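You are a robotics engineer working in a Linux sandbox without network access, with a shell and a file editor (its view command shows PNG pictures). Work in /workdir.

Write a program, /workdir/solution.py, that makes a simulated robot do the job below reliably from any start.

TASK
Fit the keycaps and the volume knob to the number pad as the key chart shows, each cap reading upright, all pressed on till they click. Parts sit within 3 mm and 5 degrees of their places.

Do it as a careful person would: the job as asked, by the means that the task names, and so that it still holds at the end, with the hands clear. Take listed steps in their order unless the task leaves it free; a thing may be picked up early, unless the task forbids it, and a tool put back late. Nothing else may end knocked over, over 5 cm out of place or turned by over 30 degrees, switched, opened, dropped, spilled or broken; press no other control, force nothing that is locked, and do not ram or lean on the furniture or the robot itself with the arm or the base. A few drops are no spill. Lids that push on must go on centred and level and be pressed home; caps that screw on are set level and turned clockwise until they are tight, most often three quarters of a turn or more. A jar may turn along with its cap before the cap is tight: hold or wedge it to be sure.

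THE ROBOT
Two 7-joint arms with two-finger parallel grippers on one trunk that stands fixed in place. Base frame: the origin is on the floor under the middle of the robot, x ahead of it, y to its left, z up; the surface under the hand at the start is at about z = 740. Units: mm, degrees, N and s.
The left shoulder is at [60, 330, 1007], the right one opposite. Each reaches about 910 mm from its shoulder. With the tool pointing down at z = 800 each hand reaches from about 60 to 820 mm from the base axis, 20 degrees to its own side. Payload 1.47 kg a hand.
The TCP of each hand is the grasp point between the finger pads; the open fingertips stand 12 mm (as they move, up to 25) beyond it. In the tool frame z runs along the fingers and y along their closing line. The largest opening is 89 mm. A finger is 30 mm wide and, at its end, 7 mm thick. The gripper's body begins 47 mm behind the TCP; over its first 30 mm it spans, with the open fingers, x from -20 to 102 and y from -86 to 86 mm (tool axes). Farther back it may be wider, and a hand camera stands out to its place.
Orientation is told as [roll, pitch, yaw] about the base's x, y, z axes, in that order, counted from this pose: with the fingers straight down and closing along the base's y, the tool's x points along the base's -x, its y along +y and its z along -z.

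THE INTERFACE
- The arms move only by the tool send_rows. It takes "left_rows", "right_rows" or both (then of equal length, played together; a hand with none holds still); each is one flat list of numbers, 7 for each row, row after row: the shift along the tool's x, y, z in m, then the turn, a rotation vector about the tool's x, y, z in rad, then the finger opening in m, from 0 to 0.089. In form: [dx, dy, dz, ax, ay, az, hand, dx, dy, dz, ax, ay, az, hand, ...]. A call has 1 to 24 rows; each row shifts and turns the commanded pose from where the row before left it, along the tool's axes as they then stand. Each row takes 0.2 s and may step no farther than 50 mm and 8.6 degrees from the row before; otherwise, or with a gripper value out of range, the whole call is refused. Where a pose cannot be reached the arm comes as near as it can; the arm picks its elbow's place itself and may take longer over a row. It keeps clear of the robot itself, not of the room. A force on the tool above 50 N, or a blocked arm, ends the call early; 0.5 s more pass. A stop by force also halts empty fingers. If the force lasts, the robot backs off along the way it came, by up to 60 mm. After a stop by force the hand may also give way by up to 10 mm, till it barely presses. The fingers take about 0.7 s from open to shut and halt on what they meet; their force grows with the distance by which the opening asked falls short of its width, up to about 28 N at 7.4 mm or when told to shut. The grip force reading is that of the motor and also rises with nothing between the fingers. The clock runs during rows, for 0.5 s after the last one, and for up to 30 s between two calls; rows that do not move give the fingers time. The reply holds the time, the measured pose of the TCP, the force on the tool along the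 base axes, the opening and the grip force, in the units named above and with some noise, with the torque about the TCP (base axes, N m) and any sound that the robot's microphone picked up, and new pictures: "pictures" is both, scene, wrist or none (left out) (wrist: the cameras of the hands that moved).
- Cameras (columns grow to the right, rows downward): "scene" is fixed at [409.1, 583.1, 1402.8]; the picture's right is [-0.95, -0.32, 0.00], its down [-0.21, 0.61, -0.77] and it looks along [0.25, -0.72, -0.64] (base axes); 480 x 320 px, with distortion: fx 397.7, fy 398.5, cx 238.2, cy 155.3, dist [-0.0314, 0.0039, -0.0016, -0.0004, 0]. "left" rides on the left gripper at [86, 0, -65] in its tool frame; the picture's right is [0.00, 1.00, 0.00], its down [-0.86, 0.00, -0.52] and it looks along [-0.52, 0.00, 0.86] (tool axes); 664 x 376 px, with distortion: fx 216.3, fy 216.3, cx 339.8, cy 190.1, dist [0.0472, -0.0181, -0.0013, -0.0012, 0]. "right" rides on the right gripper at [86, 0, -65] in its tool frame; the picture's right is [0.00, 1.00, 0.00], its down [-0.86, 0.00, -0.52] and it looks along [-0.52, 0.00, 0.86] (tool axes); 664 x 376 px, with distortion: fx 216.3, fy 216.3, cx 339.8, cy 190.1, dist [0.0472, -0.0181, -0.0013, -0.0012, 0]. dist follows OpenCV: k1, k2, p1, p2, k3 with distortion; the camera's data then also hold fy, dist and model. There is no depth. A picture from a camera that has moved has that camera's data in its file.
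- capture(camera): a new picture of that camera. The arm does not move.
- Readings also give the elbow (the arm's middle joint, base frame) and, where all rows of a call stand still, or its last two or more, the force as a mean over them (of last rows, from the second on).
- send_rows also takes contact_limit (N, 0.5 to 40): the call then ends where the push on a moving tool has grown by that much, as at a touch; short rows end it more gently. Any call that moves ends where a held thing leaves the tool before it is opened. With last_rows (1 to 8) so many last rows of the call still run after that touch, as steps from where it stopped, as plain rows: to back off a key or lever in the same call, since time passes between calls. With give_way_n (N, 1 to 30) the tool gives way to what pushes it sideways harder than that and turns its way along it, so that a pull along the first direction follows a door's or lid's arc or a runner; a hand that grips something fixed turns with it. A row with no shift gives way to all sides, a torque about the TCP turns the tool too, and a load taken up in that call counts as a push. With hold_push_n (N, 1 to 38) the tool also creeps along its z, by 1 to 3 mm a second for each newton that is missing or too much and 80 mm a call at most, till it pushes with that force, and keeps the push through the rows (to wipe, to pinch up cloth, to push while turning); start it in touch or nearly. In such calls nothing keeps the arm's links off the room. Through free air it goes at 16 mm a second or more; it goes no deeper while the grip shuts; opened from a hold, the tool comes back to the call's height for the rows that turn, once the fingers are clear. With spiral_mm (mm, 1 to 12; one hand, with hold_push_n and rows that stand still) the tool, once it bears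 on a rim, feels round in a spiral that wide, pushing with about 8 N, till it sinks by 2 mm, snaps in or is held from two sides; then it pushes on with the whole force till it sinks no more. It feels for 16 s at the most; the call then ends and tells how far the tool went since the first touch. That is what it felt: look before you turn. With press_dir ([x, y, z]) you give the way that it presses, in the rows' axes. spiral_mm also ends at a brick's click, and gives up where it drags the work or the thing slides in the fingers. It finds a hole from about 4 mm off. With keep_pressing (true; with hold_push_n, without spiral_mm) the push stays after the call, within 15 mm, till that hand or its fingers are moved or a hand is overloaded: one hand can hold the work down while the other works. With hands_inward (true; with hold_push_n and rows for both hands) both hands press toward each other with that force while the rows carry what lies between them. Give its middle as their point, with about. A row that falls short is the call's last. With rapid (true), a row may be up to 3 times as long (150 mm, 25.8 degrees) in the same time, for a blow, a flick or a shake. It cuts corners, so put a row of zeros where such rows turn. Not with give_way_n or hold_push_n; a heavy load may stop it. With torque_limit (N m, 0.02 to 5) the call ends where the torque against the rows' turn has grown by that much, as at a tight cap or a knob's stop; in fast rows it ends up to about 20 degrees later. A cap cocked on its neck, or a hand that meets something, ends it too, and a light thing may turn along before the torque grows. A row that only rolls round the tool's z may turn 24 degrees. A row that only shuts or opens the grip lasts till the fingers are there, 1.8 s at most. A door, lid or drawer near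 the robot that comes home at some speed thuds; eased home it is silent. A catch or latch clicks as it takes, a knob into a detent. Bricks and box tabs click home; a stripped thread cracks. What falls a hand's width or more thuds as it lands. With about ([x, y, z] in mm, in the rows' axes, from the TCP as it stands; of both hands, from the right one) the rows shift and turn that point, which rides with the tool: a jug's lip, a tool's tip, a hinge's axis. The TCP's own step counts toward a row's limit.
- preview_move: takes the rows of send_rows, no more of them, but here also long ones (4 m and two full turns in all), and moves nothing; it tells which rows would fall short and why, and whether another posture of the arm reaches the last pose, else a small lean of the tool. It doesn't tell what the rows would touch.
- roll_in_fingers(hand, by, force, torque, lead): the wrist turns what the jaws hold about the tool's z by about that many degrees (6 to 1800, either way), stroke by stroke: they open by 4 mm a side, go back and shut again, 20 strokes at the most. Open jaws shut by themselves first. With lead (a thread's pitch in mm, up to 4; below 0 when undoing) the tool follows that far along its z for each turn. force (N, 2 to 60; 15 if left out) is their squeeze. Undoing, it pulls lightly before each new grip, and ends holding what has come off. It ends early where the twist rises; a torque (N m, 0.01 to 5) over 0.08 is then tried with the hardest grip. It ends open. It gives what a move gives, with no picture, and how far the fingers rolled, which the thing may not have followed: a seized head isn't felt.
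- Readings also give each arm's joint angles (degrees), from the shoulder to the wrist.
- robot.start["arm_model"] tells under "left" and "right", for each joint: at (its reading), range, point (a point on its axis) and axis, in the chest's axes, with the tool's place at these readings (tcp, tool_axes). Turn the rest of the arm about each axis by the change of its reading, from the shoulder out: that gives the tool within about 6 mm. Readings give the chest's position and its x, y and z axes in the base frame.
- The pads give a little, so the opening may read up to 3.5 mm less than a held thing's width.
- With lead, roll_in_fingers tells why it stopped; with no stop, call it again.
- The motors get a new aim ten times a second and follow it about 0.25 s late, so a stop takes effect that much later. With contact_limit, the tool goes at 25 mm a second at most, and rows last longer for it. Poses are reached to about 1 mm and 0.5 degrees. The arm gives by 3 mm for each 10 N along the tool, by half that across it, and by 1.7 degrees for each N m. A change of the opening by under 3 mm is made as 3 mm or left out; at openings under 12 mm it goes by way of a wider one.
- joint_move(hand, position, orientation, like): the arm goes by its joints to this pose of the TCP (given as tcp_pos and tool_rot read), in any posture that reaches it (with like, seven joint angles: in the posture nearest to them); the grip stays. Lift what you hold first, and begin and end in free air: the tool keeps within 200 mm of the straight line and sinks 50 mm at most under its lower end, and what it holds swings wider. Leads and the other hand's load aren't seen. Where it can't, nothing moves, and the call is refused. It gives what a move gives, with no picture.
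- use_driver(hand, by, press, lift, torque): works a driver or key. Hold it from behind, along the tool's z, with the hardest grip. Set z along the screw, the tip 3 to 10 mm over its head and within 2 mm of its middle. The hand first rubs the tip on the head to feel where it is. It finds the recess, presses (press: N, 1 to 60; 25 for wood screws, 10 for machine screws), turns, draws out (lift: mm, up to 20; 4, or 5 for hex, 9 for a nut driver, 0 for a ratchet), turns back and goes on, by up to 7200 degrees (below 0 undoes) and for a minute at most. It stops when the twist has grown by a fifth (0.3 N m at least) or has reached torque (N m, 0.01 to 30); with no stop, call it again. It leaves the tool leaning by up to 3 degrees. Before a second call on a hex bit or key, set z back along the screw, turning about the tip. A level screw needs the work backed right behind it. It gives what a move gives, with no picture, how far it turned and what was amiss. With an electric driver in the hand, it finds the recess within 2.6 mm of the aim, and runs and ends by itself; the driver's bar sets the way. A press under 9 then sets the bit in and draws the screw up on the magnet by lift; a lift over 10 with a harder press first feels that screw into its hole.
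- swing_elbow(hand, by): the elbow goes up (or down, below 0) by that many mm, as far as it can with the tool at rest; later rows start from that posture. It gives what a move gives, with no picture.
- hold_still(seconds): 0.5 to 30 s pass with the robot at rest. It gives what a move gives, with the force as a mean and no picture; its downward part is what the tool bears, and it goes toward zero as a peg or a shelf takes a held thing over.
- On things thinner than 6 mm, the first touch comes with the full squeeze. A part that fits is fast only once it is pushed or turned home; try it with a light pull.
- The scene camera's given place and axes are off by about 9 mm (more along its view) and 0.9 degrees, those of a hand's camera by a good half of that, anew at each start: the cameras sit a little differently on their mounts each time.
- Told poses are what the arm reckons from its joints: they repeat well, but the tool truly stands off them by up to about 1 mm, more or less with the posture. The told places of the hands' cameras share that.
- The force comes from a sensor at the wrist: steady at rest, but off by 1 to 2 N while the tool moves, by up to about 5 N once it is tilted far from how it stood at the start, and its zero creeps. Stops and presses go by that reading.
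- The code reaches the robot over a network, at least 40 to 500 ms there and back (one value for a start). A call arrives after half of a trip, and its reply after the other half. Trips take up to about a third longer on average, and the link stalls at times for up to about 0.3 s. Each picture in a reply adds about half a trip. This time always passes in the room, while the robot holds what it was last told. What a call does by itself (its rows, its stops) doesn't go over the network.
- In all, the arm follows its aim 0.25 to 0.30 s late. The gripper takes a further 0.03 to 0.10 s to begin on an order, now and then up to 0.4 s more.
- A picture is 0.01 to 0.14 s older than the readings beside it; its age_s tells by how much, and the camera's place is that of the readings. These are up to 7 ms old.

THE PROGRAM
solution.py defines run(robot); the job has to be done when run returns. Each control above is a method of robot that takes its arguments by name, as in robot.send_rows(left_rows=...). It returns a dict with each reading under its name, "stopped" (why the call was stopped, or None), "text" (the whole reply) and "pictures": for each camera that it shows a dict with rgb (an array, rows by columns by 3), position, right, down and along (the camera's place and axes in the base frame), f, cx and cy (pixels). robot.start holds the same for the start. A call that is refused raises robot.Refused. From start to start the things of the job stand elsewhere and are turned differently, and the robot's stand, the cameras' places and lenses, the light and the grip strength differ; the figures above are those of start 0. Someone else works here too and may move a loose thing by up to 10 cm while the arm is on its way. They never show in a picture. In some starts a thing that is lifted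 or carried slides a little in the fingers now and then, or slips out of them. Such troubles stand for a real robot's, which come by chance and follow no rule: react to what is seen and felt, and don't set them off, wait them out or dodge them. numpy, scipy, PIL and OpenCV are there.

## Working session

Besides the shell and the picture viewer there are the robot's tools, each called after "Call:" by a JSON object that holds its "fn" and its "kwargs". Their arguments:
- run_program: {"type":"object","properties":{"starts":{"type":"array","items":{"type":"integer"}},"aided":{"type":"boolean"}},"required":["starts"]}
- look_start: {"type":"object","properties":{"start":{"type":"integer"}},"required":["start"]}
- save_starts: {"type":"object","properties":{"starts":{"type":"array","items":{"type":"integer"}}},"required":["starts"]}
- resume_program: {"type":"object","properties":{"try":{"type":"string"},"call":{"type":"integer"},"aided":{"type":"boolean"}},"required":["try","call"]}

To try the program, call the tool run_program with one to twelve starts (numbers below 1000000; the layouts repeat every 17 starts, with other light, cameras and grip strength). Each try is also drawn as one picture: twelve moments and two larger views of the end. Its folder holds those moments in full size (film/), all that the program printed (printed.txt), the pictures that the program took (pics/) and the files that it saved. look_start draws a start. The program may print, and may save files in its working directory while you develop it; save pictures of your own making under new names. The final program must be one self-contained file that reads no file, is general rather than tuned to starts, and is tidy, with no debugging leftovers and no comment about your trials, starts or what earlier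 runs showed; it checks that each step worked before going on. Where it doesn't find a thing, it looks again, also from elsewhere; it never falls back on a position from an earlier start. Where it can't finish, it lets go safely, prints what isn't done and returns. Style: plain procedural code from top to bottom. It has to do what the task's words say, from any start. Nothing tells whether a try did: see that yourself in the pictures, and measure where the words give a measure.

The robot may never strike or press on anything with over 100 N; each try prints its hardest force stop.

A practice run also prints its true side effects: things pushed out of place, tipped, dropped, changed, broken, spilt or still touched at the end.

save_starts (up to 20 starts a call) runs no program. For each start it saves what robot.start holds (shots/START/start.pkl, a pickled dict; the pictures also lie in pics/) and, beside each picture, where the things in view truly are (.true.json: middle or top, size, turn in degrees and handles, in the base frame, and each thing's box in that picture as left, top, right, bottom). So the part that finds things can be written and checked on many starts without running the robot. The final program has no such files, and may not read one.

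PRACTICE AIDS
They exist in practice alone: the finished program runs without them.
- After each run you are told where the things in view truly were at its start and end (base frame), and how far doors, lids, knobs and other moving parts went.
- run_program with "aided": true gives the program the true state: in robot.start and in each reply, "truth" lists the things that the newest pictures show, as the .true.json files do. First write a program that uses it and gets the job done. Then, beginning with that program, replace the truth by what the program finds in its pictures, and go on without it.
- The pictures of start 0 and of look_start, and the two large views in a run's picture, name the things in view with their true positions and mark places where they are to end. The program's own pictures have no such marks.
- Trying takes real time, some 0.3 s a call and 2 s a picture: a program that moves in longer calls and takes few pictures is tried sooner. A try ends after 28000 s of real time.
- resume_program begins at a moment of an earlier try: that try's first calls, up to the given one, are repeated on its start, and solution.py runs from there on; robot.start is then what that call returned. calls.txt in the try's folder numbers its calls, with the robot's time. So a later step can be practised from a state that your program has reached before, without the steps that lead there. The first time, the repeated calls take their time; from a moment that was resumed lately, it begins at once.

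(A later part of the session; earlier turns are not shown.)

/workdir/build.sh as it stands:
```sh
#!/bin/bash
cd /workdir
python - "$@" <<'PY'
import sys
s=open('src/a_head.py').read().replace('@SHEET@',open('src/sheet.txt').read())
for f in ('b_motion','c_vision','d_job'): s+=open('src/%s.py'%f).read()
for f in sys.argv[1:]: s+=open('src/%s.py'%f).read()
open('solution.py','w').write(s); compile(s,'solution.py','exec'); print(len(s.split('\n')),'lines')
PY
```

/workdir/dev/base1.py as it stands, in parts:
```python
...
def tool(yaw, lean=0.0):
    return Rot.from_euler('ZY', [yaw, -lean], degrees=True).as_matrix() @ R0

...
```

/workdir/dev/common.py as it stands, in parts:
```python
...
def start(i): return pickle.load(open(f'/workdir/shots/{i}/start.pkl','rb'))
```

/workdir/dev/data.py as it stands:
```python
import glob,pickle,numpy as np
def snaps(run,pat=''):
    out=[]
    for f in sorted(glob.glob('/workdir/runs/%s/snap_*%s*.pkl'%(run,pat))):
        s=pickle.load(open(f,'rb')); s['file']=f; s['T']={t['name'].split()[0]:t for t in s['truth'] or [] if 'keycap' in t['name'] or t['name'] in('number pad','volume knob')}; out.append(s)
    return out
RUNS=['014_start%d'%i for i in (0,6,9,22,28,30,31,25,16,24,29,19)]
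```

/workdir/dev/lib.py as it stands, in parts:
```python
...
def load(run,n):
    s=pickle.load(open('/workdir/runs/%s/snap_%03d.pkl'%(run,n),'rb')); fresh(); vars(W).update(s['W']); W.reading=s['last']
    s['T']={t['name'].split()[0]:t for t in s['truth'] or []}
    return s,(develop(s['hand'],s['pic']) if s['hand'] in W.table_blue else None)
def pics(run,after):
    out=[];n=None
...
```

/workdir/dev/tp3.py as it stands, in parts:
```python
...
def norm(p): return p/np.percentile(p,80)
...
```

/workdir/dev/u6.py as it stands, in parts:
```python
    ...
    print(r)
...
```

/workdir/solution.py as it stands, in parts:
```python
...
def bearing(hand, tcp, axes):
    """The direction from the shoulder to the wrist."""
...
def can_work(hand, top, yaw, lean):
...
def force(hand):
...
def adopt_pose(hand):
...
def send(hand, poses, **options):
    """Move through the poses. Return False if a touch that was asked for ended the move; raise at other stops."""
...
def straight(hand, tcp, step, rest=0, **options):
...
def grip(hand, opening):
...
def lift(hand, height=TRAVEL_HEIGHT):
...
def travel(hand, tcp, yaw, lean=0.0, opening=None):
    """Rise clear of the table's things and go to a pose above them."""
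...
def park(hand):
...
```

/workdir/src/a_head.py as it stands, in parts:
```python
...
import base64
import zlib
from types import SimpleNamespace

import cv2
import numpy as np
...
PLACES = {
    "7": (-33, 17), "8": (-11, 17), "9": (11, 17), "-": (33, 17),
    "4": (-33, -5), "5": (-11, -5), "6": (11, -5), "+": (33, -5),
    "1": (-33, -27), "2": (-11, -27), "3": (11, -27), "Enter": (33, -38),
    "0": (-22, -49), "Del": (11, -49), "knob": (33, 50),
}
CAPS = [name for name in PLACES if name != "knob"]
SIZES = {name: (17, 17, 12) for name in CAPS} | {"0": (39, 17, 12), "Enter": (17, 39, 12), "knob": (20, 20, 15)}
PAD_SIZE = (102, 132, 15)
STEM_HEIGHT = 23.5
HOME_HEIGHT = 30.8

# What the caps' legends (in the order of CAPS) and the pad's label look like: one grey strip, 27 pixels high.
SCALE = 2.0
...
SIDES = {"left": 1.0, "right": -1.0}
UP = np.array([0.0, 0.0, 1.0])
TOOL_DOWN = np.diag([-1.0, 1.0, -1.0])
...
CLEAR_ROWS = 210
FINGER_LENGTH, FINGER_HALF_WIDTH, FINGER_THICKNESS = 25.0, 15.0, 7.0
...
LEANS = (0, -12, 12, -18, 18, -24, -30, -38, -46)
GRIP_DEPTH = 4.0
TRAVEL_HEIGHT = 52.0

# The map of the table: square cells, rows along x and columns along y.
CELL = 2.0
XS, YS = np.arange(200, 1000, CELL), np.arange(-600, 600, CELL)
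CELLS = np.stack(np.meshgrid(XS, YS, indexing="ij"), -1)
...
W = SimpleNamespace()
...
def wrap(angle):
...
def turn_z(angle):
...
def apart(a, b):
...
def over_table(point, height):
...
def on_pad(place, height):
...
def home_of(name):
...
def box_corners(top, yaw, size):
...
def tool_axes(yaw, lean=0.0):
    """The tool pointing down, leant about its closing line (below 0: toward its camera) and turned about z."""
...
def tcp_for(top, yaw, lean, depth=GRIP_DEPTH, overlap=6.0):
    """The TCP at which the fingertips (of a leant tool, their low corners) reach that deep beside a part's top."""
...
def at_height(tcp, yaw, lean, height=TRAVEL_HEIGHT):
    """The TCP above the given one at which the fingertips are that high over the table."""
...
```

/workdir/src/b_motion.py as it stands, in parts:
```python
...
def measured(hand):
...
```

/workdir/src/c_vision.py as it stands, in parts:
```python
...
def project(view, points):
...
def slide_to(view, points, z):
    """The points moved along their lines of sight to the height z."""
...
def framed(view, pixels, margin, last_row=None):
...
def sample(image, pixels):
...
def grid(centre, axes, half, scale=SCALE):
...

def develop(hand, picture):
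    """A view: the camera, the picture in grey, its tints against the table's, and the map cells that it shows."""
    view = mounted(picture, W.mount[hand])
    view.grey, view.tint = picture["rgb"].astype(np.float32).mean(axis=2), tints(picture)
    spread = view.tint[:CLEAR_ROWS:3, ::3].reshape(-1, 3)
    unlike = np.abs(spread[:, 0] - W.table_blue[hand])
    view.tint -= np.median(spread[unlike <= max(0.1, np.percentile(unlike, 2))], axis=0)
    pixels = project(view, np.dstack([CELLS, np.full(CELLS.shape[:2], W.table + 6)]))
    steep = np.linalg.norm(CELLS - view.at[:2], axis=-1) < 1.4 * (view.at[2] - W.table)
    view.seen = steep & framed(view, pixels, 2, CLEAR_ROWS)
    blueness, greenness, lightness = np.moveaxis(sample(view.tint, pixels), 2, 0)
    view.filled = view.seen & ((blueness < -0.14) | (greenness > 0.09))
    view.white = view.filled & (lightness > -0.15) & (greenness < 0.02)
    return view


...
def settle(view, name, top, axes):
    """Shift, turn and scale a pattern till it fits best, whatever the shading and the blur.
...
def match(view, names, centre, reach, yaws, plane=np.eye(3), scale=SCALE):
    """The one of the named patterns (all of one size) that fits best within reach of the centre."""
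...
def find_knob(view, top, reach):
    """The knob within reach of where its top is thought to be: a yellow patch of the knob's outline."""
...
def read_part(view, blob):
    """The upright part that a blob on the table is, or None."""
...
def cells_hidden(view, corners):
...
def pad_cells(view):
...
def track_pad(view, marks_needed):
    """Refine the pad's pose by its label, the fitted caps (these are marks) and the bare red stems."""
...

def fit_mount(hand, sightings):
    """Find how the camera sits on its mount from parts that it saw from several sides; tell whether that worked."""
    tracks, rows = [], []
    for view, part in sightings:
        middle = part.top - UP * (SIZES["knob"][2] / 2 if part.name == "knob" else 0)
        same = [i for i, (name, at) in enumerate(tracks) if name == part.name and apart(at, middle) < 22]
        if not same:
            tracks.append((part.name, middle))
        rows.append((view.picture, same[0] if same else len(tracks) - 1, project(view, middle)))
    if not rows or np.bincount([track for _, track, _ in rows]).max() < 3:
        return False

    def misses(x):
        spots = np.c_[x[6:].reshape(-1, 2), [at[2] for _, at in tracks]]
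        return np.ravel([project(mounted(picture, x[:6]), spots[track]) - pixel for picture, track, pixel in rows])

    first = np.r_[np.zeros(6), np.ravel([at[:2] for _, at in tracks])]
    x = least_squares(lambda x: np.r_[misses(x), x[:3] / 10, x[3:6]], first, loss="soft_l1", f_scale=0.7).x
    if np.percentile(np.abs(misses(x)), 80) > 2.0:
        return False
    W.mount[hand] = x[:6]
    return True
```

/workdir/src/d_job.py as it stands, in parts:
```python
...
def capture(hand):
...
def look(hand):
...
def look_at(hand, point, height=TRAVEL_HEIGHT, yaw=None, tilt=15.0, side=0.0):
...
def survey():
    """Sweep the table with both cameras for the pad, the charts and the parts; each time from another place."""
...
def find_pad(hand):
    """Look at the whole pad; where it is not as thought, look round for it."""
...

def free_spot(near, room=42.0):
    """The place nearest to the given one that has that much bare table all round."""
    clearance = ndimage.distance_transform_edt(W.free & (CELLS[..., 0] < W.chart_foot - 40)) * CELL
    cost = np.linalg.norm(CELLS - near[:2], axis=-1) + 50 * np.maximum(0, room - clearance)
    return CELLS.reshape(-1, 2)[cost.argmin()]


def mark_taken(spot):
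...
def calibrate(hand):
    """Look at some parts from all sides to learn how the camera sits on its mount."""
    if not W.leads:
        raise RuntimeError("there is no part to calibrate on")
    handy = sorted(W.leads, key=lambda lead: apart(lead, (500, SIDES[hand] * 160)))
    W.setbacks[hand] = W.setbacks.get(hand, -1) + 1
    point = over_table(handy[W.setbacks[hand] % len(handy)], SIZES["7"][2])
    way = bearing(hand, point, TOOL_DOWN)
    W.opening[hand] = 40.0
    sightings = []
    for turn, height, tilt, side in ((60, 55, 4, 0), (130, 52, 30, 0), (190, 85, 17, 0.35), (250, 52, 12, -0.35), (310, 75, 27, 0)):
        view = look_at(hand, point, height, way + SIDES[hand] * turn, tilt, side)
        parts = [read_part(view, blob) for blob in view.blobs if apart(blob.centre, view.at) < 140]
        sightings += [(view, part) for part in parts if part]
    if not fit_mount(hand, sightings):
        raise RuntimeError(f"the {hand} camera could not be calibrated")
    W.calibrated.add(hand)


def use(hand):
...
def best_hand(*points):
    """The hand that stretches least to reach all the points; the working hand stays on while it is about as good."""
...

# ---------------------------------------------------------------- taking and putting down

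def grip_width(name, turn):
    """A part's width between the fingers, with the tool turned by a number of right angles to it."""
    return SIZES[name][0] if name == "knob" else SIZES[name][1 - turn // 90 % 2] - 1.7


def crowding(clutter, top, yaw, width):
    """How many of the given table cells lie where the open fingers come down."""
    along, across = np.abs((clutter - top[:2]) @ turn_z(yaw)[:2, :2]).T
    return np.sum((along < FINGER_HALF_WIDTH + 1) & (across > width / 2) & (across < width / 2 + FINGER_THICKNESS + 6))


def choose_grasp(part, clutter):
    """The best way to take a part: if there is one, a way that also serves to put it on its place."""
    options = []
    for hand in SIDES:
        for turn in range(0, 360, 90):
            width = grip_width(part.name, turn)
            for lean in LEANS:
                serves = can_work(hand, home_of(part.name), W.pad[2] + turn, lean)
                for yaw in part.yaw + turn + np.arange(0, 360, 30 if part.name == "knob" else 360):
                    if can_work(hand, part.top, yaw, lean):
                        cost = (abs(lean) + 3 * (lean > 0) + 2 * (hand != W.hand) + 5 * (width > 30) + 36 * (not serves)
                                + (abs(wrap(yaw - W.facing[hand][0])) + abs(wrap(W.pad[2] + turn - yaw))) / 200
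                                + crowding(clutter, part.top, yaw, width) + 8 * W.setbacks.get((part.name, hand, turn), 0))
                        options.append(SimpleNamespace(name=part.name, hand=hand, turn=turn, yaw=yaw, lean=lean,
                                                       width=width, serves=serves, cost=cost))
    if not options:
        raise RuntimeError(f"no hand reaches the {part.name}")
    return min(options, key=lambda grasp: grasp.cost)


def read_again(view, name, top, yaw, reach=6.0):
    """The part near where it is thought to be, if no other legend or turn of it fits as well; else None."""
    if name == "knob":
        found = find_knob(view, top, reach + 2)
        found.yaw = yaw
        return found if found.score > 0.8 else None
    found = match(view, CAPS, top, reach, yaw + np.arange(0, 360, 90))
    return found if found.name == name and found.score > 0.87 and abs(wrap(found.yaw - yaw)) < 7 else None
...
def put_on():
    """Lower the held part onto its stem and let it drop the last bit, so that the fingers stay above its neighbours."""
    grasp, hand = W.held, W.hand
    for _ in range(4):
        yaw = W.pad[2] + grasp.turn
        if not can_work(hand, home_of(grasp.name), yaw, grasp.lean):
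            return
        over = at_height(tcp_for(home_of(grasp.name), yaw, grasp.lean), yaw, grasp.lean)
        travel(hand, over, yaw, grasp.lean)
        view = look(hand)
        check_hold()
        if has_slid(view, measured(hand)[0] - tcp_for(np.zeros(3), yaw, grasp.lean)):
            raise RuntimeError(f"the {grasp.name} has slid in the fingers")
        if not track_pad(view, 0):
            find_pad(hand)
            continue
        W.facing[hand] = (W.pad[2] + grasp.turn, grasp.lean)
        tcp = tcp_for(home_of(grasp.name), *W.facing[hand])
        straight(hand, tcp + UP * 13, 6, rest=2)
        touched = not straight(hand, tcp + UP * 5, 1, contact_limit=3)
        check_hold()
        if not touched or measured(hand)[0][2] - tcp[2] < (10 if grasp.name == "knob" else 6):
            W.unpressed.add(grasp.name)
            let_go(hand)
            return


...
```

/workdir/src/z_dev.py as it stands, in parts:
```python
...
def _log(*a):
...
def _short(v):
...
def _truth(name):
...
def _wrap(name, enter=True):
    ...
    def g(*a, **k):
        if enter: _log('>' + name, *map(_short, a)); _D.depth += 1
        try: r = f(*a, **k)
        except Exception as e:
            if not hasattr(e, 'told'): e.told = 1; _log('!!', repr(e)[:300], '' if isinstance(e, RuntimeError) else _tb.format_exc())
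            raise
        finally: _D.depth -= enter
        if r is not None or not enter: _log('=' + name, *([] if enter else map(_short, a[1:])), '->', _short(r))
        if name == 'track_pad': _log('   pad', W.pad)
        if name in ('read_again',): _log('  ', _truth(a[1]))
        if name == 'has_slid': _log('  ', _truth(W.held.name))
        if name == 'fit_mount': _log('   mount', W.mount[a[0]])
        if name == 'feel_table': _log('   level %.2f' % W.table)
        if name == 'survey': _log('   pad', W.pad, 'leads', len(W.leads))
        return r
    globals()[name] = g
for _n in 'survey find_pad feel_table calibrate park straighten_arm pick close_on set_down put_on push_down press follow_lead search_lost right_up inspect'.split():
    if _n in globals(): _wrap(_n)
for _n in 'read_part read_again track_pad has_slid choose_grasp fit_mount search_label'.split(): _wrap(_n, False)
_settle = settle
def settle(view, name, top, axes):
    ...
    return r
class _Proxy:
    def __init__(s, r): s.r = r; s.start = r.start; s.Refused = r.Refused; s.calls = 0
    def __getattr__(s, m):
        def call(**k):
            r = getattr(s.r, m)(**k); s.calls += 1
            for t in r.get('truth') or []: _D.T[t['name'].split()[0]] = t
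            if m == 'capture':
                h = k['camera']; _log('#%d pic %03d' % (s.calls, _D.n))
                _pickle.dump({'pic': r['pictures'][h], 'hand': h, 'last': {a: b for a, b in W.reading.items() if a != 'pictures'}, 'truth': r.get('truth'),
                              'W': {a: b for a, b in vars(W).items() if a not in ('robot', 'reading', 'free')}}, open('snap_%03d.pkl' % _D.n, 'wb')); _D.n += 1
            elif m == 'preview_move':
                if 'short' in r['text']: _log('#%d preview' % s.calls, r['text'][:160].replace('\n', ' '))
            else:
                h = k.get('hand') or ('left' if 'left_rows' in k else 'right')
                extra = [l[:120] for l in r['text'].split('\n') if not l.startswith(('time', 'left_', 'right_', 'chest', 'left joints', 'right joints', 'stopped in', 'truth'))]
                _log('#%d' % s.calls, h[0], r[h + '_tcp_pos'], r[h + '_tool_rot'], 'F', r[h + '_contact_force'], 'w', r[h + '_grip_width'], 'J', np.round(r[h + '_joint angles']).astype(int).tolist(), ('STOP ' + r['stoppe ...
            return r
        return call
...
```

```bash
cd /workdir && cat > dev/w2.py <<'EOF'
exec(open('/workdir/dev/lib.py').read())
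R=[]
for r in sys.argv[1:]:
    for n in pics(r,'=has_slid'):
        s,v=load(r,n); g=W.held; h=g.hand; yaw,lean=W.facing[h]; F=turn_z(-yaw)
        if g.name=='knob': continue
        top=measured(h)[0]-tcp_for(np.zeros(3),yaw,lean); t=s['T'][MN[g.name]]; p=s['T']['number']
        if not track_pad(v,0): continue
        pyaw=p['yaw'] if abs(wrap(p['yaw']-W.pad[2]))>1 else (p['yaw']+W.pad[2])/2
        truemis=F[:2,:2]@(np.array(t['centre'][:2])-p['centre'][:2]-turn_z(pyaw)[:2,:2]@PLACES[g.name])
        dead=(F@(top-home_of(g.name)))[:2]
        f=max((settle(v,g.name,top+k*turn_z(yaw)[:,0],turn_z(yaw-g.turn)) for k in np.arange(-5,5.1,1.25)),key=lambda f:f.score)
        seen=(F@(f.top-top))[:2]
        R.append([*(truemis-dead),*seen,f.score,lean]); 
        if np.abs(R[-1][:4]).max()>1: print(r,n,g.name,lean,'resid',truemis-dead,'seen',seen,'%.2f'%f.score)
R=np.array(R); ok=np.hypot(R[:,2],R[:,3])<2.3; Q=R[ok]
for k in (0,1):
    print('axis',k,'n',len(Q),'rms for weights',[(w,round(float(np.sqrt(np.mean((Q[:,k]-w*Q[:,2+k])**2))),2)) for w in (0,.25,.5,.75,1)],'mean resid %.2f seen %.2f'%(Q[:,k].mean(),Q[:,2+k].mean()))
print(np.sort(R[:,4]).round(2).tolist())
EOF
python dev/w2.py 015_start0 015_start18 015_start21
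```

```text
015_start0 35 1 0 resid [-0.  -0.7] seen [1.3 0.1] 0.94
015_start0 43 5 0 resid [-1.  -0.5] seen [-0.2  0.1] 0.96
015_start0 55 Enter -12 resid [0.6 1.3] seen [0.4 0.5] 0.86
015_start0 59 - 0 resid [0.2 1.2] seen [0.1 0.6] 0.82
015_start0 75 2 0 resid [0.3 0.6] seen [1.  0.8] 0.89
015_start18 19 7 0 resid [-0. -1.] seen [ 0.4 -1.4] 0.88
015_start18 23 - -12 resid [-1.3  1.1] seen [-1.5  1.2] 0.83
015_start18 41 4 0 resid [2.1 0.2] seen [3.1 0.2] 0.95
015_start18 44 4 0 resid [-0.1 -1.5] seen [-0.4 -1.6] 0.91
015_start18 48 3 -12 resid [-2.4 -1. ] seen [-1.9 -0.7] 0.87
015_start18 55 5 -12 resid [0.2 0.6] seen [0.7 1.1] 0.88
015_start18 59 9 0 resid [ 1.3 -0.1] seen [0.8 0.1] 0.95
015_start18 63 Del -18 resid [-2.5 -0.2] seen [-2.3 -0.1] 0.92
015_start18 66 Del -18 resid [ 1.4 -0.1] seen [0.7 0.4] 0.89
015_start18 72 6 -12 resid [-1.5  0.4] seen [-1.9  0.9] 0.81
015_start18 79 8 0 resid [ 0.4 -1. ] seen [ 1.  -1.4] 0.90
015_start18 87 0 -12 resid [-0.9 -0.3] seen [-1.4  0.4] 0.83
015_start18 91 1 -12 resid [ 1.5 -0.5] seen [0.3 0.2] 0.82
015_start21 19 Del 0 resid [ 2.  -0.6] seen [ 2.8 -0.9] 0.97
015_start21 22 Del 0 resid [-0.2 -1. ] seen [-0.7 -1.1] 0.94
015_start21 28 7 0 resid [ 0.7 -2.1] seen [ 1.1 -1.6] 0.93
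015_start21 32 2 0 resid [0.5 0.8] seen [1.1 0.6] 0.97
015_start21 36 4 0 resid [-0.3 -1.1] seen [-0.1 -1.2] 0.93
015_start21 47 - 0 resid [-1.6  0.1] seen [-1.4  0.5] 0.95
015_start21 51 Enter 0 resid [ 0.5 -1.2] seen [ 0.6 -0.9] 0.92
015_start21 55 8 0 resid [ 1.5 -1.1] seen [ 2.4 -1.2] 0.97
015_start21 58 8 0 resid [-0.2 -0.7] seen [ 0.9 -1.3] 0.94
015_start21 62 5 0 resid [1.8 0.8] seen [2.7 0.7] 0.91
015_start21 69 9 0 resid [-0.5 -1.2] seen [ 0.4 -1.2] 0.96
015_start21 73 3 0 resid [-0.6 -1.2] seen [-2.6 -1.1] 0.90
015_start21 84 0 0 resid [-2.   0.8] seen [-0.5  0.4] 0.97
015_start21 88 + -24 resid [-0.5  0.9] seen [0.1 1. ] 0.89
axis 0 n 44 rms for weights [(0, 0.83), (0.25, 0.7), (0.5, 0.6), (0.75, 0.56), (1, 0.58)] mean resid -0.19 seen 0.01
axis 1 n 44 rms for weights [(0, 0.79), (0.25, 0.63), (0.5, 0.49), (0.75, 0.42), (1, 0.42)] mean resid -0.10 seen 0.02
[0.81, 0.81, 0.82, 0.82, 0.82, 0.83, 0.83, 0.84, 0.86, 0.87, 0.88, 0.88, 0.88, 0.89, 0.89, 0.89, 0.9, 0.9, 0.9, 0.9, 0.91, 0.91, 0.91, 0.91, 0.92, 0.92, 0.93, 0.93, 0.93, 0.93, 0.93, 0.93, 0.94, 0.94, 0.94, 0.94, 0.95, 0.95, 0.95, 0.95, 0.95, 0.96, 0.96, 0.96, 0.96, 0.97, 0.97, 0.97, 0.97, 0.97]
```

```bash
cd /workdir && python dev/u6.py 015_start0 015_start18 015_start21 | grep "knob\|start"; cp -r src src_v1; grep -n "hold_push" dev/*.py | head
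```

```text
015_start0
  27 r knob  lean 0 true [-0.4 -0.4 -0.2] tilt 0  seen [ 0.7 -0.1] rise 0.0 score 0.93 dyaw -82.9
015_start18
  83 l knob  lean 0 true [-0.6 -0.4  0.3] tilt 0  seen [ 0.4 -1.5] rise 0.0 score 0.93 dyaw -42.6
015_start21
  40 l knob  lean 0 true [-0.3 -1.   0. ] tilt 1  seen [ 0.1 -0.9] rise 0.0 score 0.94 dyaw -4.5
dev/ex6.py:20:    for opts in [dict(hold_push_n=20), dict(hold_push_n=20,give_way_n=2)]:
```

```bash
cd /workdir && python - <<'EOF'
s=open('src/d_job.py').read()
a=s.index('# ---------------------------------------------------------------- taking and putting down')
head=s[:a]
head=head.replace('''def free_spot(near''','''def overview(hand, yaw):
    """Look at the pad from higher up, so that the table close round it shows as well."""
    for _ in range(2):
        view = look_at(hand, on_pad((0, 0), STRAY_HEIGHT), 120, yaw, tilt=14)
        if track_pad(view, 1):
            view.hand, view.yaw, view.pad = hand, W.facing[hand][0], W.pad
            return view
        find_pad(hand)
    raise RuntimeError("the pad cannot be made out from above")


def free_spot(near''')
body='''# ---------------------------------------------------------------- taking and putting down

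def grip_width(name, turn):
    """A part's width between the fingers, with the tool turned by a number of right angles to it."""
    return SIZES[name][0] if name == "knob" else SIZES[name][1 - turn // 90 % 2] - 1.7


def meeting_heights(points, top, yaw, lean, opening):
    """For each point, how high over the table the fingertips are when the open fingers come down on it."""
    side, slope = np.sign(lean) or 1, max(np.tan(np.radians(abs(lean))), 1e-3)
    corner = tcp_for(top, yaw, lean) + tool_axes(yaw, lean) @ [side * FINGER_HALF_WIDTH, 0, FINGER_LENGTH]
    inward, across = ((points - corner) @ tool_axes(yaw) * [-side, 1, 0]).T[:2]
    under = (abs(across) < opening / 2 + FINGER_THICKNESS + 1.5) & (inward < 2 * FINGER_HALF_WIDTH + 1.5)
    rise = np.maximum(0, np.maximum((inward - 1.5) * slope, (-inward - 1.5) / slope))
    return under * (points[:, 2] - W.table - rise)


def clutter_round(view, top, yaw, size):
    """Points on the things that a view shows on the table near a part, but not on the part itself."""
    own = cells_hidden(view, box_corners(top, yaw, np.add(size, (5, 5, 0))))
    cells = CELLS[view.filled & ~own & (np.linalg.norm(CELLS - top[:2], axis=-1) < 50)]
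    return np.c_[cells, np.full(len(cells), W.table + PAD_SIZE[2])]


def choose_grasp(part, view):
    """The best way to take a part: if there is one, a way that also serves to put it on its place."""
    clutter = clutter_round(view, part.top, part.yaw, SIZES[part.name])
    options = []
    for hand, turn, lean in product(SIDES, range(0, 360, 90), LEANS):
        width = grip_width(part.name, turn)
        serves = can_work(hand, home_of(part.name), W.pad[2] + turn, lean)
        for yaw in part.yaw + turn + np.arange(0, 360, 30 if part.name == "knob" else 360):
            if can_work(hand, part.top, yaw, lean):
                crowding = np.sum(meeting_heights(clutter, part.top, yaw, lean, width + 9) > 8)
                wrist = abs(wrap(yaw - W.facing[hand][0])) + abs(wrap(W.pad[2] + turn - yaw))
                cost = (abs(lean) + 3 * (lean > 0) + 2 * (hand != W.hand) + 5 * (width > 30) + 36 * (not serves)
                        + wrist / 200 + 2 * crowding + 8 * W.tries[part.name, hand, turn])
                options.append(SimpleNamespace(name=part.name, hand=hand, turn=turn, yaw=yaw, lean=lean, width=width,
                                               serves=serves, offset=None, cost=cost))
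    if not options:
        raise RuntimeError(f"no hand reaches the {part.name}")
    return min(options, key=lambda grasp: grasp.cost)


def read_again(view, name, top, yaw, reach=6.0):
    """The part near where it is thought to be, if no other legend or turn of it fits as well; else None."""
    if name == "knob":
        found = find_knob(view, top, reach + 2)
        found.yaw = yaw
        return found if found.score > 0.8 else None
    found = match(view, CAPS, top, reach, yaw + np.arange(0, 360, 90))
    return found if found.name == name and found.score > 0.87 and abs(wrap(found.yaw - yaw)) < 14 else None


def pick(grasp, part):
    """Look at a part once more from right above it, come down, shut the fingers on it and lift it."""
    hand, yaw, lean = grasp.hand, grasp.yaw, grasp.lean
    use(hand)
    top = over_table(part.top, SIZES[part.name][2])
    travel(hand, at_height(tcp_for(top, yaw, lean), yaw, lean, SIZES[part.name][2] + 40), yaw, lean, grasp.width + 9)
    found = read_again(look(hand), part.name, top, part.yaw)
    if not found or abs(wrap(found.yaw - part.yaw)) > 7:
        raise RuntimeError(f"the {part.name} is no longer where it was")
    W.tries.update([(part.name, hand, grasp.turn), (part.name, "pick")])
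    tcp = tcp_for(found.top, yaw, lean)
    straight(hand, tcp + UP * 22, 12)
    if not straight(hand, tcp, 4, rest=1, contact_limit=4):
        raise RuntimeError(f"the fingers met something on the way down to the {part.name}")
    width = grip(hand, 0.0)
    if abs(width - grasp.width) > 2.5:
        grip(hand, max(width, grasp.width) + 9)
        raise RuntimeError(f"the fingers did not get a proper hold of the {part.name}")
    W.held, grasp.offset = grasp, seen_offset(grasp, develop(hand, capture(hand)))
    W.leads = [lead for lead in W.leads if apart(lead, top) > 14]
    lift(hand)


def seen_offset(grasp, view):
    """How far the held part is seen from its place in the fingers, along level axes that turn with the tool."""
    yaw, lean = W.facing[grasp.hand]
    top = measured(grasp.hand)[0] - tcp_for(np.zeros(3), yaw, lean)
    if grasp.name == "knob":
        found = find_knob(view, top, 12)
    else:
        starts = top + np.arange(-5, 5.1, 1.25)[:, None] * turn_z(yaw)[:, 0]
        found = max((settle(view, grasp.name, start, turn_z(yaw - grasp.turn)) for start in starts),
                    key=lambda found: found.score)
    return turn_z(-yaw) @ (found.top - top) if found.score > 0.75 else None


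def check_hold(view=None):
    """Raise if the held part is gone, or if a view shows that it has slid since it was taken."""
    grasp = W.held
    if W.reading[grasp.hand + "_grip_width"] < 8:
        raise RuntimeError(f"the {grasp.name} has slipped out of the fingers")
    seen = seen_offset(grasp, view) if view else None
    expected, play = (0.0, 2.0) if grasp.offset is None else (grasp.offset, 1.0)
    if seen is not None and (np.linalg.norm(seen - expected) > play or np.linalg.norm(seen) > 3.5):
        raise RuntimeError(f"the {grasp.name} has slid in the fingers")


def let_go(hand):
    """Open the fingers a little; where something beside them hinders that, ease them up till they are free."""
    opening = W.reading[hand + "_grip_width"] + 6
    if grip(hand, opening) < opening - 2:
        straight(hand, W.aim[hand][0] + UP * 1.5, 0.5, rest=2)
    W.held = None
    lift(hand)


def set_down(near):
    """Lower the held part till it meets the bare table, and let go."""
    name, hand = W.held.name, W.hand
    first_yaw, lean = W.facing[hand]
    top = over_table(free_spot(near), SIZES[name][2])
    mark_taken(top)
    yaws = first_yaw + np.array(sorted(range(-180, 180, 10), key=abs))
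    yaw = next((yaw for yaw in yaws if can_work(hand, top, yaw, lean)), None)
    if yaw is None:
        raise RuntimeError(f"the {name} cannot be put down at {top.round()}")
    tcp = tcp_for(top, yaw, lean)
    travel(hand, at_height(tcp, yaw, lean), yaw, lean)
    if straight(hand, at_height(tcp, yaw, lean, 20), 4, contact_limit=4):
        straight(hand, at_height(tcp, yaw, lean, 1.5), 1.5, contact_limit=3)
    check_hold()
    let_go(hand)
    W.leads.append(top[:2])


# ---------------------------------------------------------------- parts that have gone astray

def pad_points():
    """Points on top of the pad, its stems and the parts that are fitted."""
    boxes = [((0, 0), PAD_SIZE, PAD_SIZE[2]), ((0, -16), (72, 72), STEM_TOP), (PLACES["knob"], (6, 6), STEM_TOP)]
    boxes += [(PLACES[name], np.subtract(SIZES[name], 1), HOME_HEIGHT) for name in W.fitted]
    return np.vstack([grid(on_pad(place, height), turn_z(W.pad[2]), np.divide(size[:2], 2), 0.5).reshape(-1, 3)
                      for place, size, height in boxes])


def take_stray(name, shape, view, lean_wanted, yaw_wanted):
    """Take a part that lies anyhow, with the fingers as low as the things round it let them come."""
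    top, known = over_table(shape.centre, SIZES[name][2]), pad_points()
    clutter = clutter_round(view, top, shape.yaw, (shape.length, shape.width, 17))
    clutter = clutter[~pad_cells(view)[tuple(np.int32((clutter[:, :2] - CELLS[0, 0]) / CELL).T)]]
    options = []
    for hand, turn, lean in product(SIDES, range(0, 360, 90), LEANS):
        yaw, opening = shape.yaw + turn, (shape.length if turn % 180 else shape.width) + 10
        if can_work(hand, top, yaw, lean):
            floor = max(meeting_heights(known, top, yaw, lean, opening).max() + 0.8, 3)
            crowding = np.sum(meeting_heights(clutter, top, yaw, lean, opening) > floor)
            across = turn % 180 == 0 and shape.length > shape.width + 3
            cost = (4 * floor + 2 * crowding + abs(lean - lean_wanted) / 2 + 2 * (hand != W.hand)
                    + (20 if lean_wanted else -3) * across + abs(wrap(yaw - yaw_wanted)) / 20
                    + 0.5 * (not lean_wanted) * W.tries[name, "stray", turn] * 20)
            options.append(SimpleNamespace(name=name, hand=hand, turn=turn, yaw=yaw, lean=lean, opening=opening,
                                           floor=floor, across=across, offset=None, cost=cost))
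    if not options:
        raise RuntimeError(f"no hand reaches the {name}")
    grasp = min(options, key=lambda grasp: grasp.cost)
    hand, yaw, lean = grasp.hand, grasp.yaw, grasp.lean
    W.tries[name, "stray", grasp.turn] += 1
    use(hand)
    tcp = tcp_for(top, yaw, lean)
    lift(hand, STRAY_CLEARANCE)
    travel(hand, at_height(tcp, yaw, lean, STRAY_CLEARANCE), yaw, lean, grasp.opening)
    if not (straight(hand, at_height(tcp, yaw, lean, grasp.floor + 12), 3, contact_limit=3)
            and straight(hand, at_height(tcp, yaw, lean, grasp.floor), 1.5, contact_limit=2.5)):
        straight(hand, W.aim[hand][0] + UP, 1)
    if grip(hand, 0.0) < 8:
        raise RuntimeError(f"the fingers missed the {name}")
    W.held = grasp
    W.unpressed.discard(name)
    lift(hand, STRAY_CLEARANCE)


def rescue(name):
    """Look for a part that is not on its place: take it off the pad, or else look over the table where it was lost."""
    W.astray.add(name)
    W.tries[name, "rescue"] += 1
    hand = W.overview.hand
    use(hand)
    view = overview(hand, W.overview.yaw + W.pad[2] - W.overview.pad[2])
    shape = find_stray(view, W.overview)
    if shape and W.tries[name, "rescue"] < 12:
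        heights = [height for *place, height in pad_points() if apart(place, shape.centre) < 7]
        shape.centre = slide_to(view, over_table(shape.centre, STRAY_HEIGHT), max(heights, default=W.table) + 6)[:2]
        take_stray(name, shape, view, 0, W.facing[hand][0])
        set_down(MIDDLE)
    else:
        W.unpressed.discard(name)
        use(best_hand(W.last_held))
        look_at(W.hand, over_table(W.last_held, 6), 110)


def roll_over(hand, blob):
    """Turn a dropped part that does not show its top over by a quarter turn, the same way round as the last time."""
    view = look_at(hand, over_table(blob.centre, 6), 60, tilt=4)
    points = grid(over_table(blob.centre, 6), np.eye(3), (34, 34))
    shape = outline(unlike_table(sample(view.tint, project(view, points))), points, blob.centre)
    fits = [name for name in sorted(W.astray) if shape and W.tries[name, "roll"] < 9
            and -2 < shape.length - max(SIZES[name]) < 7 and 10 < shape.width < min(SIZES[name][:2]) + 7]
    if not fits:
        W.dead_ends.append(blob.centre)
        raise RuntimeError(f"there is no part to be read at {blob.centre.round()}")
    W.tries[fits[0], "roll"] += 1
    W.leads.append(blob.centre)
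    take_stray(fits[0], shape, view, ROLL_FROM, W.roll_yaw)
    W.leads = [lead for lead in W.leads if apart(lead, blob.centre) > 14]
    hand, spot = W.hand, over_table(free_spot(MIDDLE), 12)
    if W.held.lean >= 12 and not W.held.across:
        yaw, lean = bearing(hand, spot, TOOL_DOWN) + 180, W.held.lean - ROLL
        travel(hand, at_height(tcp_for(spot, yaw, lean), yaw, lean, STRAY_CLEARANCE), yaw, lean)
        W.roll_yaw = yaw
    set_down(spot)


# ---------------------------------------------------------------- putting on and pressing

def put_on():
    """Lower the held part onto its stem and let it drop the last bit, so that the fingers stay above its neighbours."""
    grasp, hand = W.held, W.hand
    trust = (0.0, 0.7, 0.0) if grasp.name == "knob" else (0.75, 0.9, 0.0)
    offset = np.zeros(3) if grasp.offset is None else grasp.offset * trust
    for _ in range(4):
        yaw = W.pad[2] + grasp.turn
        if not can_work(hand, home_of(grasp.name), yaw, grasp.lean):
            return
        travel(hand, at_height(tcp_for(home_of(grasp.name), yaw, grasp.lean), yaw, grasp.lean), yaw, grasp.lean)
        view = look(hand)
        check_hold(view)
        if not track_pad(view, 0):
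            find_pad(hand)
            continue
        home, yaw = home_of(grasp.name), W.pad[2] + grasp.turn
        W.facing[hand] = (yaw, grasp.lean)
        tcp = tcp_for(home - turn_z(yaw) @ offset, yaw, grasp.lean)
        straight(hand, tcp + UP * 12, 6, rest=1)
        touched = not straight(hand, tcp + UP * (GRIP_DEPTH + 0.7), 1, contact_limit=3)
        on_rim = touched and measured(hand)[0][2] - tcp[2] > (10 if grasp.name == "knob" else 6)
        view = develop(hand, capture(hand))
        check_hold(view)
        track_pad(view, 0)
        if not on_rim and apart(home, home_of(grasp.name)) < 1.5:
            W.unpressed.add(grasp.name)
            let_go(hand)
            return


def lean_on(hand, tcp, step, push):
    """Aim deeper by a step, and to the side by as much as keeps the arm's give from dragging the fingers."""
    inward = (W.shoulder[hand] - tcp) * [1, 1, 0]
    lead = step * (0.33 * inward / np.linalg.norm(inward) - UP) + push * [0.4, 0.4, 0]
    straight(hand, W.aim[hand][0] + lead, 2.5, rest=2)


def twist(hand, tcp, top, angle):
    """Turn a loose cap on its stem under the fingertips."""
    lean_on(hand, tcp, 2.5, np.zeros(3))
    start, (yaw, lean) = W.aim[hand][0], W.facing[hand]
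    pivot = top + start - measured(hand)[0]
    poses = [(pivot + turn_z(part) @ (start - pivot), tool_axes(yaw + part, lean)) for part in np.linspace(0, angle, 5)]
    send(hand, poses[1:] + poses[-1:] * 2)
    W.facing[hand] = (yaw + angle, lean)


def push_home(hand, tcp, unloaded, hardest):
    """Push straight down, harder step by step, till the part clicks."""
    step, depth, push = 2.5, 0.0, np.zeros(3)
    while not W.clicked and push[2] < 37 and depth < 31:
        lean_on(hand, tcp, step, push)
        depth, push = depth + step, force(hand) - unloaded
        step = min(np.clip(min(7, 39 - push[2]) * depth / max(push[2], 1), 0.5, 5), 32 - depth)
    if hardest and not W.clicked:
        straight(hand, tcp, 5, rest=1)
        send(hand, [W.aim[hand]] * 24, hold_push_n=38, give_way_n=2, press_dir=(-W.aim[hand][1][2]).tolist())
        adopt_pose(hand)


def press(name):
    """Check that a part sits on its place; turn it straight if it is askew, else press it on with the shut fingers."""
    hand = best_hand(home_of(name))
    use(hand)
    view = look_at(hand, on_pad(np.multiply(PLACES[name], 0.6), HOME_HEIGHT), 70)
    if not track_pad(view, 1):
        find_pad(hand)
        return
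    found = read_again(view, name, home_of(name), W.pad[2])
    if not found or apart(found.top, home_of(name)) > 2.2:
        rescue(name)
        return
    askew = wrap(W.pad[2] - found.yaw)
    poses = sorted((abs(lean) + 3 * (lean > 0) + abs(turn) / 60, W.facing[hand][0] + turn, lean)
                   for turn in range(-180, 180, 15) for lean in (-6, 6, *LEANS))
    yaw, lean = next((pose[1:] for pose in poses if can_work(hand, found.top, *pose[1:])), (None, None))
    if yaw is None:
        raise RuntimeError(f"no hand can press the {name}")
    spot = found.top + (0, 1.5, -1.5)[W.tries[name, "press"] % 3] * tool_axes(yaw)[:, 0]
    tcp = tcp_for(spot, yaw, lean, depth=0, overlap=0)
    travel(hand, at_height(tcp, yaw, lean), yaw, lean, opening=0.0)
    straight(hand, tcp + UP * 8, 8, rest=3)
    unloaded, W.clicked = force(hand), False
    if straight(hand, tcp - UP * 3, 1, contact_limit=2):
        raise RuntimeError(f"the fingers did not meet the {name}")
    if measured(hand)[0][2] > tcp[2] + 3.5:
        rescue(name)
        return
    try:
        if abs(askew) > 2.2 + 0.4 * W.tries[name, "twist"]:
            W.tries[name, "twist"] += 1
            twist(hand, tcp, found.top, askew)
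        else:
            W.tries[name, "press"] += 1
            push_home(hand, tcp, unloaded, W.tries[name, "press"] > 1)
        straight(hand, measured(hand)[0] + UP * 2, 5, rest=1)
    finally:
        if W.clicked:
            W.unpressed.remove(name)
            W.astray.discard(name)
            W.fitted.add(name)
    if W.clicked:
        W.overview = overview(hand, W.facing[hand][0])


# ---------------------------------------------------------------- the job

def follow_lead():
    """Look at the nearest place where a part may lie, and take what is there to the pad or toward it."""
    here = W.aim[W.hand][0]
    lead = min(W.leads, key=lambda lead: apart(lead, here) + 1000 * (best_hand(lead, W.pad) != W.hand))
    hand = best_hand(lead, W.pad)
    try:
        use(hand)
        view = look_at(hand, over_table(lead, 6))
    finally:
        W.leads = [other for other in W.leads if apart(other, lead) > 14]
    blob = min(view.blobs, key=lambda blob: apart(blob.centre, lead), default=None)
    if blob is None or apart(blob.centre, lead) > 25:
        return
    part = read_part(view, blob)
    if not part:
        roll_over(hand, blob)
        return
    if part.name in W.fitted or W.tries[part.name, "pick"] > 12:
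        W.dead_ends.append(blob.centre)
        raise RuntimeError(f"the {part.name} at {blob.centre.round()} is left alone")
    grasp = choose_grasp(part, view)
    W.leads.append(blob.centre)
    pick(grasp, part)
    if grasp.serves:
        put_on()
    else:
        set_down(MIDDLE)


def next_step():
    if W.held and W.reading[W.hand + "_grip_width"] < 8:
        W.unpressed.add(W.held.name)
        W.held, W.last_held = None, W.aim[W.hand][0]
    waiting = [name for name in sorted(W.unpressed) if W.tries[name, "press"] < 4]
    if W.held:
        set_down(W.aim[W.hand][0] + 0.15 * (W.shoulder[W.hand] - W.aim[W.hand][0]))
    elif waiting and W.pad_known:
        press(waiting[0])
    elif not W.leads and (W.pad_known or not W.pad_spotted):
        survey()
    elif W.unready:
        use(W.unready.pop())
    elif not W.pad_known or not W.overview:
        use(best_hand(W.pad))
        find_pad(W.hand)
        W.overview = W.overview or overview(W.hand, W.facing[W.hand][0])
    else:
        follow_lead()


def begin(robot):
    W.robot, W.reading = robot, robot.start
    chest = np.array(robot.start["chest position"])
    W.shoulder = {hand: chest + robot.start["arm_model"][hand]["point"][0] for hand in SIDES}
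    W.aim, W.facing, W.opening = {}, {}, {hand: 89.0 for hand in SIDES}
    for hand in SIDES:
        adopt_pose(hand)
    W.hand, W.held, W.last_held, W.clicked, W.roll_yaw = "right", None, MIDDLE, False, 180.0
    W.table, W.levels, W.table_blue = 740.0, {}, {}
    W.mount, W.calibrated, W.unready = {hand: np.zeros(6) for hand in SIDES}, set(), list(SIDES)
    W.chart_foot, W.charts_traced = np.full(len(YS), 700.0), False
    W.free, W.leads, W.dead_ends, W.surveys = np.zeros(CELLS.shape[:2], bool), [], [], 0
    W.pad, W.pad_spotted, W.pad_known, W.overview = None, False, False, None
    W.fitted, W.unpressed, W.astray, W.tries = set(), set(), set(), Counter()


def work():
    for _ in range(200):
        if len(W.fitted) == len(PLACES) or (W.surveys > 3 and not W.leads):
            return
        try:
            next_step()
        except (RuntimeError, W.robot.Refused) as trouble:
            print("Trying again:", trouble)


def finish():
    """Put down what is still held and take the hand away."""
    for _ in range(4):
        try:
            if W.held and W.reading[W.hand + "_grip_width"] >= 8:
                set_down(MIDDLE)
            park(W.hand)
            return
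        except (RuntimeError, W.robot.Refused) as trouble:
            print("Trying again:", trouble)


def run(robot):
    begin(robot)
    try:
        work()
    finally:
        finish()
    missing = [name for name in PLACES if name not in W.fitted]
    print("Not done: " + ", ".join(missing) if missing else "All parts are on and have clicked.")
'''
head=head.replace('''    W.setbacks[hand] = W.setbacks.get(hand, -1) + 1
    point = over_table(handy[W.setbacks[hand] % len(handy)], SIZES["7"][2])
''','''    point = over_table(handy[W.tries[hand] % len(handy)], SIZES["7"][2])
    W.tries[hand] += 1
''')
body=body.replace('''            W.unpressed.add(grasp.name)
            let_go(hand)''','''            W.unpressed.add(grasp.name)
            W.last_held = home
            let_go(hand)''')
open('src/d_job.py','w').write(head+body)

s=open('src/a_head.py').read()
s=s.replace('import zlib\n','import zlib\nfrom collections import Counter\nfrom itertools import product\n')
s=s.replace('''STEM_HEIGHT = 23.5
HOME_HEIGHT = 30.8
''','''
# Heights over the table: a red stem's middle and its top, a dropped part on the pad, the top of a fitted part.
STEM_HEIGHT, STEM_TOP, STRAY_HEIGHT, HOME_HEIGHT = 23.5, 25.3, 28.0, 30.8
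''')
s=s.replace('''TRAVEL_HEIGHT = 52.0
''','''TRAVEL_HEIGHT, STRAY_CLEARANCE = 52.0, 66.0
ROLL_FROM, ROLL = 18, 72
MIDDLE = np.array([470.0, 0.0])
''')
open('src/a_head.py','w').write(s)

s=open('src/c_vision.py').read()
s=s.replace('''def develop(hand''','''def unlike_table(tint):
    return (tint[..., 0] < -0.14) | (tint[..., 1] > 0.09)


def develop(hand''')
s=s.replace('''    blueness, greenness, lightness = np.moveaxis(sample(view.tint, pixels), 2, 0)
    view.filled = view.seen & ((blueness < -0.14) | (greenness > 0.09))
    view.white = view.filled & (lightness > -0.15) & (greenness < 0.02)
''','''    tint = sample(view.tint, pixels)
    view.filled = view.seen & unlike_table(tint)
    view.white = view.filled & (tint[..., 2] > -0.15) & (tint[..., 1] < 0.02)
''')
s=s.replace('''def fit_mount(''','''def outline(mask, points, near=None):
    """As a rectangle, the patch of a mask over a grid of points that is biggest, or nearest to a place; or None."""
    labels, count = ndimage.label(ndimage.binary_opening(mask, np.ones((5, 5))))
    patches = [points[labels == i][:, :2] for i in range(1, count + 1)]
    patches = [patch for patch in patches if len(patch) > 60 * SCALE ** 2]
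    if not patches:
        return None
    patch = min(patches, key=lambda patch: -len(patch) if near is None else apart(patch.mean(axis=0), near))
    centre, (length, width), yaw = cv2.minAreaRect(patch.astype(np.float32))
    return SimpleNamespace(centre=np.array(centre), length=max(length, width), width=min(length, width),
                           yaw=yaw + 90 * (width > length))


def find_stray(view, earlier):
    """The outline of what is new on the pad or close beside it since an earlier view from the same place, or None."""
    tints_seen, inside = [], True
    for each in (earlier, view):
        points = grid(over_table(each.pad, STRAY_HEIGHT), turn_z(each.pad[2]), (76, 91))
        pixels = project(each, points)
        tints_seen.append(sample(each.tint, pixels))
        inside &= framed(each, pixels, 2, CLEAR_ROWS)
    then, now = tints_seen
    reach = np.ones((5, 5), np.uint8)
    change = np.maximum(now - cv2.dilate(then, reach), cv2.erode(then, reach) - now).max(axis=2)
    changed = ndimage.binary_closing((change > 0.15) & unlike_table(now) & inside, np.ones((7, 7)))
    return outline(ndimage.binary_fill_holes(changed), points)


def fit_mount(''')
open('src/c_vision.py','w').write(s)

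s=open('src/z_dev.py').read()
s=s.replace("pick close_on set_down put_on push_down press follow_lead search_lost right_up inspect","pick set_down put_on push_home twist press follow_lead rescue roll_over take_stray overview")
s=s.replace("read_part read_again track_pad has_slid choose_grasp fit_mount search_label","read_part read_again track_pad seen_offset choose_grasp fit_mount search_label find_stray outline")
s=s.replace("if name == 'has_slid': _log('  ', _truth(W.held.name))","if name == 'seen_offset': _log('  ', _truth(a[0].name))\n        if name in ('find_stray', 'outline'): [_log('  ', _truth(n)) for n in W.astray]\n        if name == 'take_stray': _log('   grasp', _short(W.held))")
a=s.index('_settle = settle'); b=s.index('class _Proxy'); s=s[:a]+s[b:]
s=s.replace("if a not in ('robot', 'reading', 'free')}}","if a not in ('robot', 'reading', 'free', 'overview')}, 'free': np.packbits(W.free),\n                              'ov': W.overview and (W.overview.hand, W.overview.yaw, W.overview.pad, W.overview.picture.get('n'))}")
s=s.replace("h = k['camera']; _log","h = k['camera']; r['pictures'][h]['n'] = _D.n; _log")
open('src/z_dev.py','w').write(s)
EOF
cat > src/y_drop.py <<'EOF'

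# ================= development: deliberate mishaps =================
_put_on = put_on; _did = Counter(); _R = SimpleNamespace(rng=None)
def put_on():
    if _R.rng is None: _R.rng = np.random.default_rng(int(W.pad[0] * 10) + @SEED@)
    g, hand, rng = W.held, W.hand, _R.rng
    _did[g.name] += 1
    u = rng.random()
    if _did[g.name] > 1 or u > @P@: return _put_on()
    yaw = W.pad[2] + g.turn
    if u < @PA@:
        place = rng.uniform([-50, -65], [50, 65])
        if rng.random() < 0.4: place = np.array(PLACES[g.name]) + rng.normal(0, 6, 2)
        else: yaw += rng.uniform(-40, 40)
        if not can_work(hand, on_pad(place, HOME_HEIGHT), yaw, g.lean): return _put_on()
        _log('** DROP', g.name, place)
        travel(hand, at_height(tcp_for(on_pad(place, HOME_HEIGHT), yaw, g.lean), yaw, g.lean), yaw, g.lean)
        grip(hand, g.width + 6); grip(hand, 0.0)
        raise RuntimeError('dropped on purpose')
    a = rng.uniform(0, 360); off = turn_z(a) @ [rng.uniform(1.3, 3.2), 0, 0]
    travel(hand, at_height(tcp_for(home_of(g.name), yaw, g.lean), yaw, g.lean), yaw, g.lean)
    track_pad(look(hand), 0)
    _log('** MISPLACE', g.name, off)
    tcp = tcp_for(home_of(g.name) + off - turn_z(yaw) @ (g.offset if g.offset is not None else np.zeros(3)), yaw, g.lean)
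    straight(hand, tcp + UP * 12, 6, rest=1); straight(hand, tcp + UP * 6, 1, contact_limit=3)
    W.unpressed.add(g.name); W.last_held = home_of(g.name); let_go(hand)
EOF
cat > dev/mkdrop.sh <<'EOF'
#!/bin/bash
# usage: mkdrop.sh P PA SEED
cd /workdir; sed -e "s/@P@/$1/; s/@PA@/$2/; s/@SEED@/$3/" src/y_drop.py > src/y_tmp.py; ./build.sh y_tmp z_dev
EOF
chmod +x dev/mkdrop.sh; ./build.sh z_dev; python -m pyflakes solution.py 2>/dev/null | head
```

```text
1292 lines
```

Call:
{"fn": "run_program", "kwargs": {"starts": [18], "aided": true}}

```text
start 18: the program ran to its end; ended at 1329 s after 899 calls; force stops 0; side effects: none; picture: runs/016_start18/film.png
truly, at the start (base frame, mm): number pad middle [715.0, 48.0, 754.0], turned 42.0 degrees; volume knob middle [490.0, -46.0, 747.0], turned -154.0 degrees; seven keycap middle [583.0, -28.0, 746.0], turned -144.0 degrees; eight keycap middle [728.0, 279.0, 746.0], turned 93.0 degrees; nine keycap middle [535.0, 151.0, 746.0], turned -36.0 degrees; minus keycap middle [552.0, 28.0, 746.0], turned -127.0 degrees; four keycap middle [553.0, 95.0, 746.0], turned -127.0 degrees; five keycap middle [617.0, 212.0, 746.0], turned -48.0 degrees; six keycap middle [764.0, 171.0, 746.0], turned -161.0 degrees; plus keycap middle [715.0, 199.0, 746.0], turned -7.0 degrees; one keycap middle [741.0, -149.0, 746.0], turned 79.0 degrees; two keycap middle [580.0, 147.0, 746.0], turned 13.0 degrees; three keycap middle [513.0, 38.0, 746.0], turned -168.0 degrees; enter keycap middle [665.0, -115.0, 746.0], turned -41.0 degrees; zero keycap middle [446.0, 210.0, 746.0], turned 3.0 degrees; point keycap middle [569.0, 200.0, 746.0], turned -120.0 degrees
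truly, at the end (base frame, mm): number pad middle [714.0, 48.0, 754.0], turned 42.0 degrees; volume knob middle [705.0, 107.0, 764.0], turned -157.0 degrees; seven keycap middle [678.0, 39.0, 765.0], turned 43.0 degrees; eight keycap middle [695.0, 53.0, 765.0], turned 42.0 degrees; nine keycap middle [711.0, 68.0, 765.0], turned 43.0 degrees; minus keycap middle [727.0, 83.0, 765.0], turned 42.0 degrees; four keycap middle [693.0, 22.0, 765.0], turned 43.0 degrees; five keycap middle [709.0, 37.0, 765.0], turned 43.0 degrees; six keycap middle [726.0, 52.0, 765.0], turned 41.0 degrees; plus keycap middle [742.0, 67.0, 765.0], turned 42.0 degrees; one keycap middle [708.0, 6.0, 765.0], turned 42.0 degrees; two keycap middle [724.0, 21.0, 765.0], turned 43.0 degrees; three keycap middle [741.0, 35.0, 765.0], turned 41.0 degrees; enter keycap middle [764.0, 42.0, 765.0], turned 42.0 degrees; zero keycap middle [731.0, -3.0, 765.0], turned 42.0 degrees; point keycap middle [755.0, 19.0, 765.0], turned 40.0 degrees
Trying again: the 7 has slid in the fingers
Trying again: the 6 has slid in the fingers
Trying again: the + has slid in the fingers
Trying again: the - has slid in the fingers
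Trying again: the 4 has slid in the fingers
Trying again: the 5 has slid in the fingers
Trying again: the 9 has slid in the fingers
Trying again: the Del has slid in the fingers
Trying again: the 3 has slid in the fingers
Trying again: the knob has slid in the fingers
Trying again: the 8 has slid in the fingers
All parts are on and have clicked.
```

```bash
cd /workdir; ls runs | tail -2
```

```text
015_start21
016_start18
```

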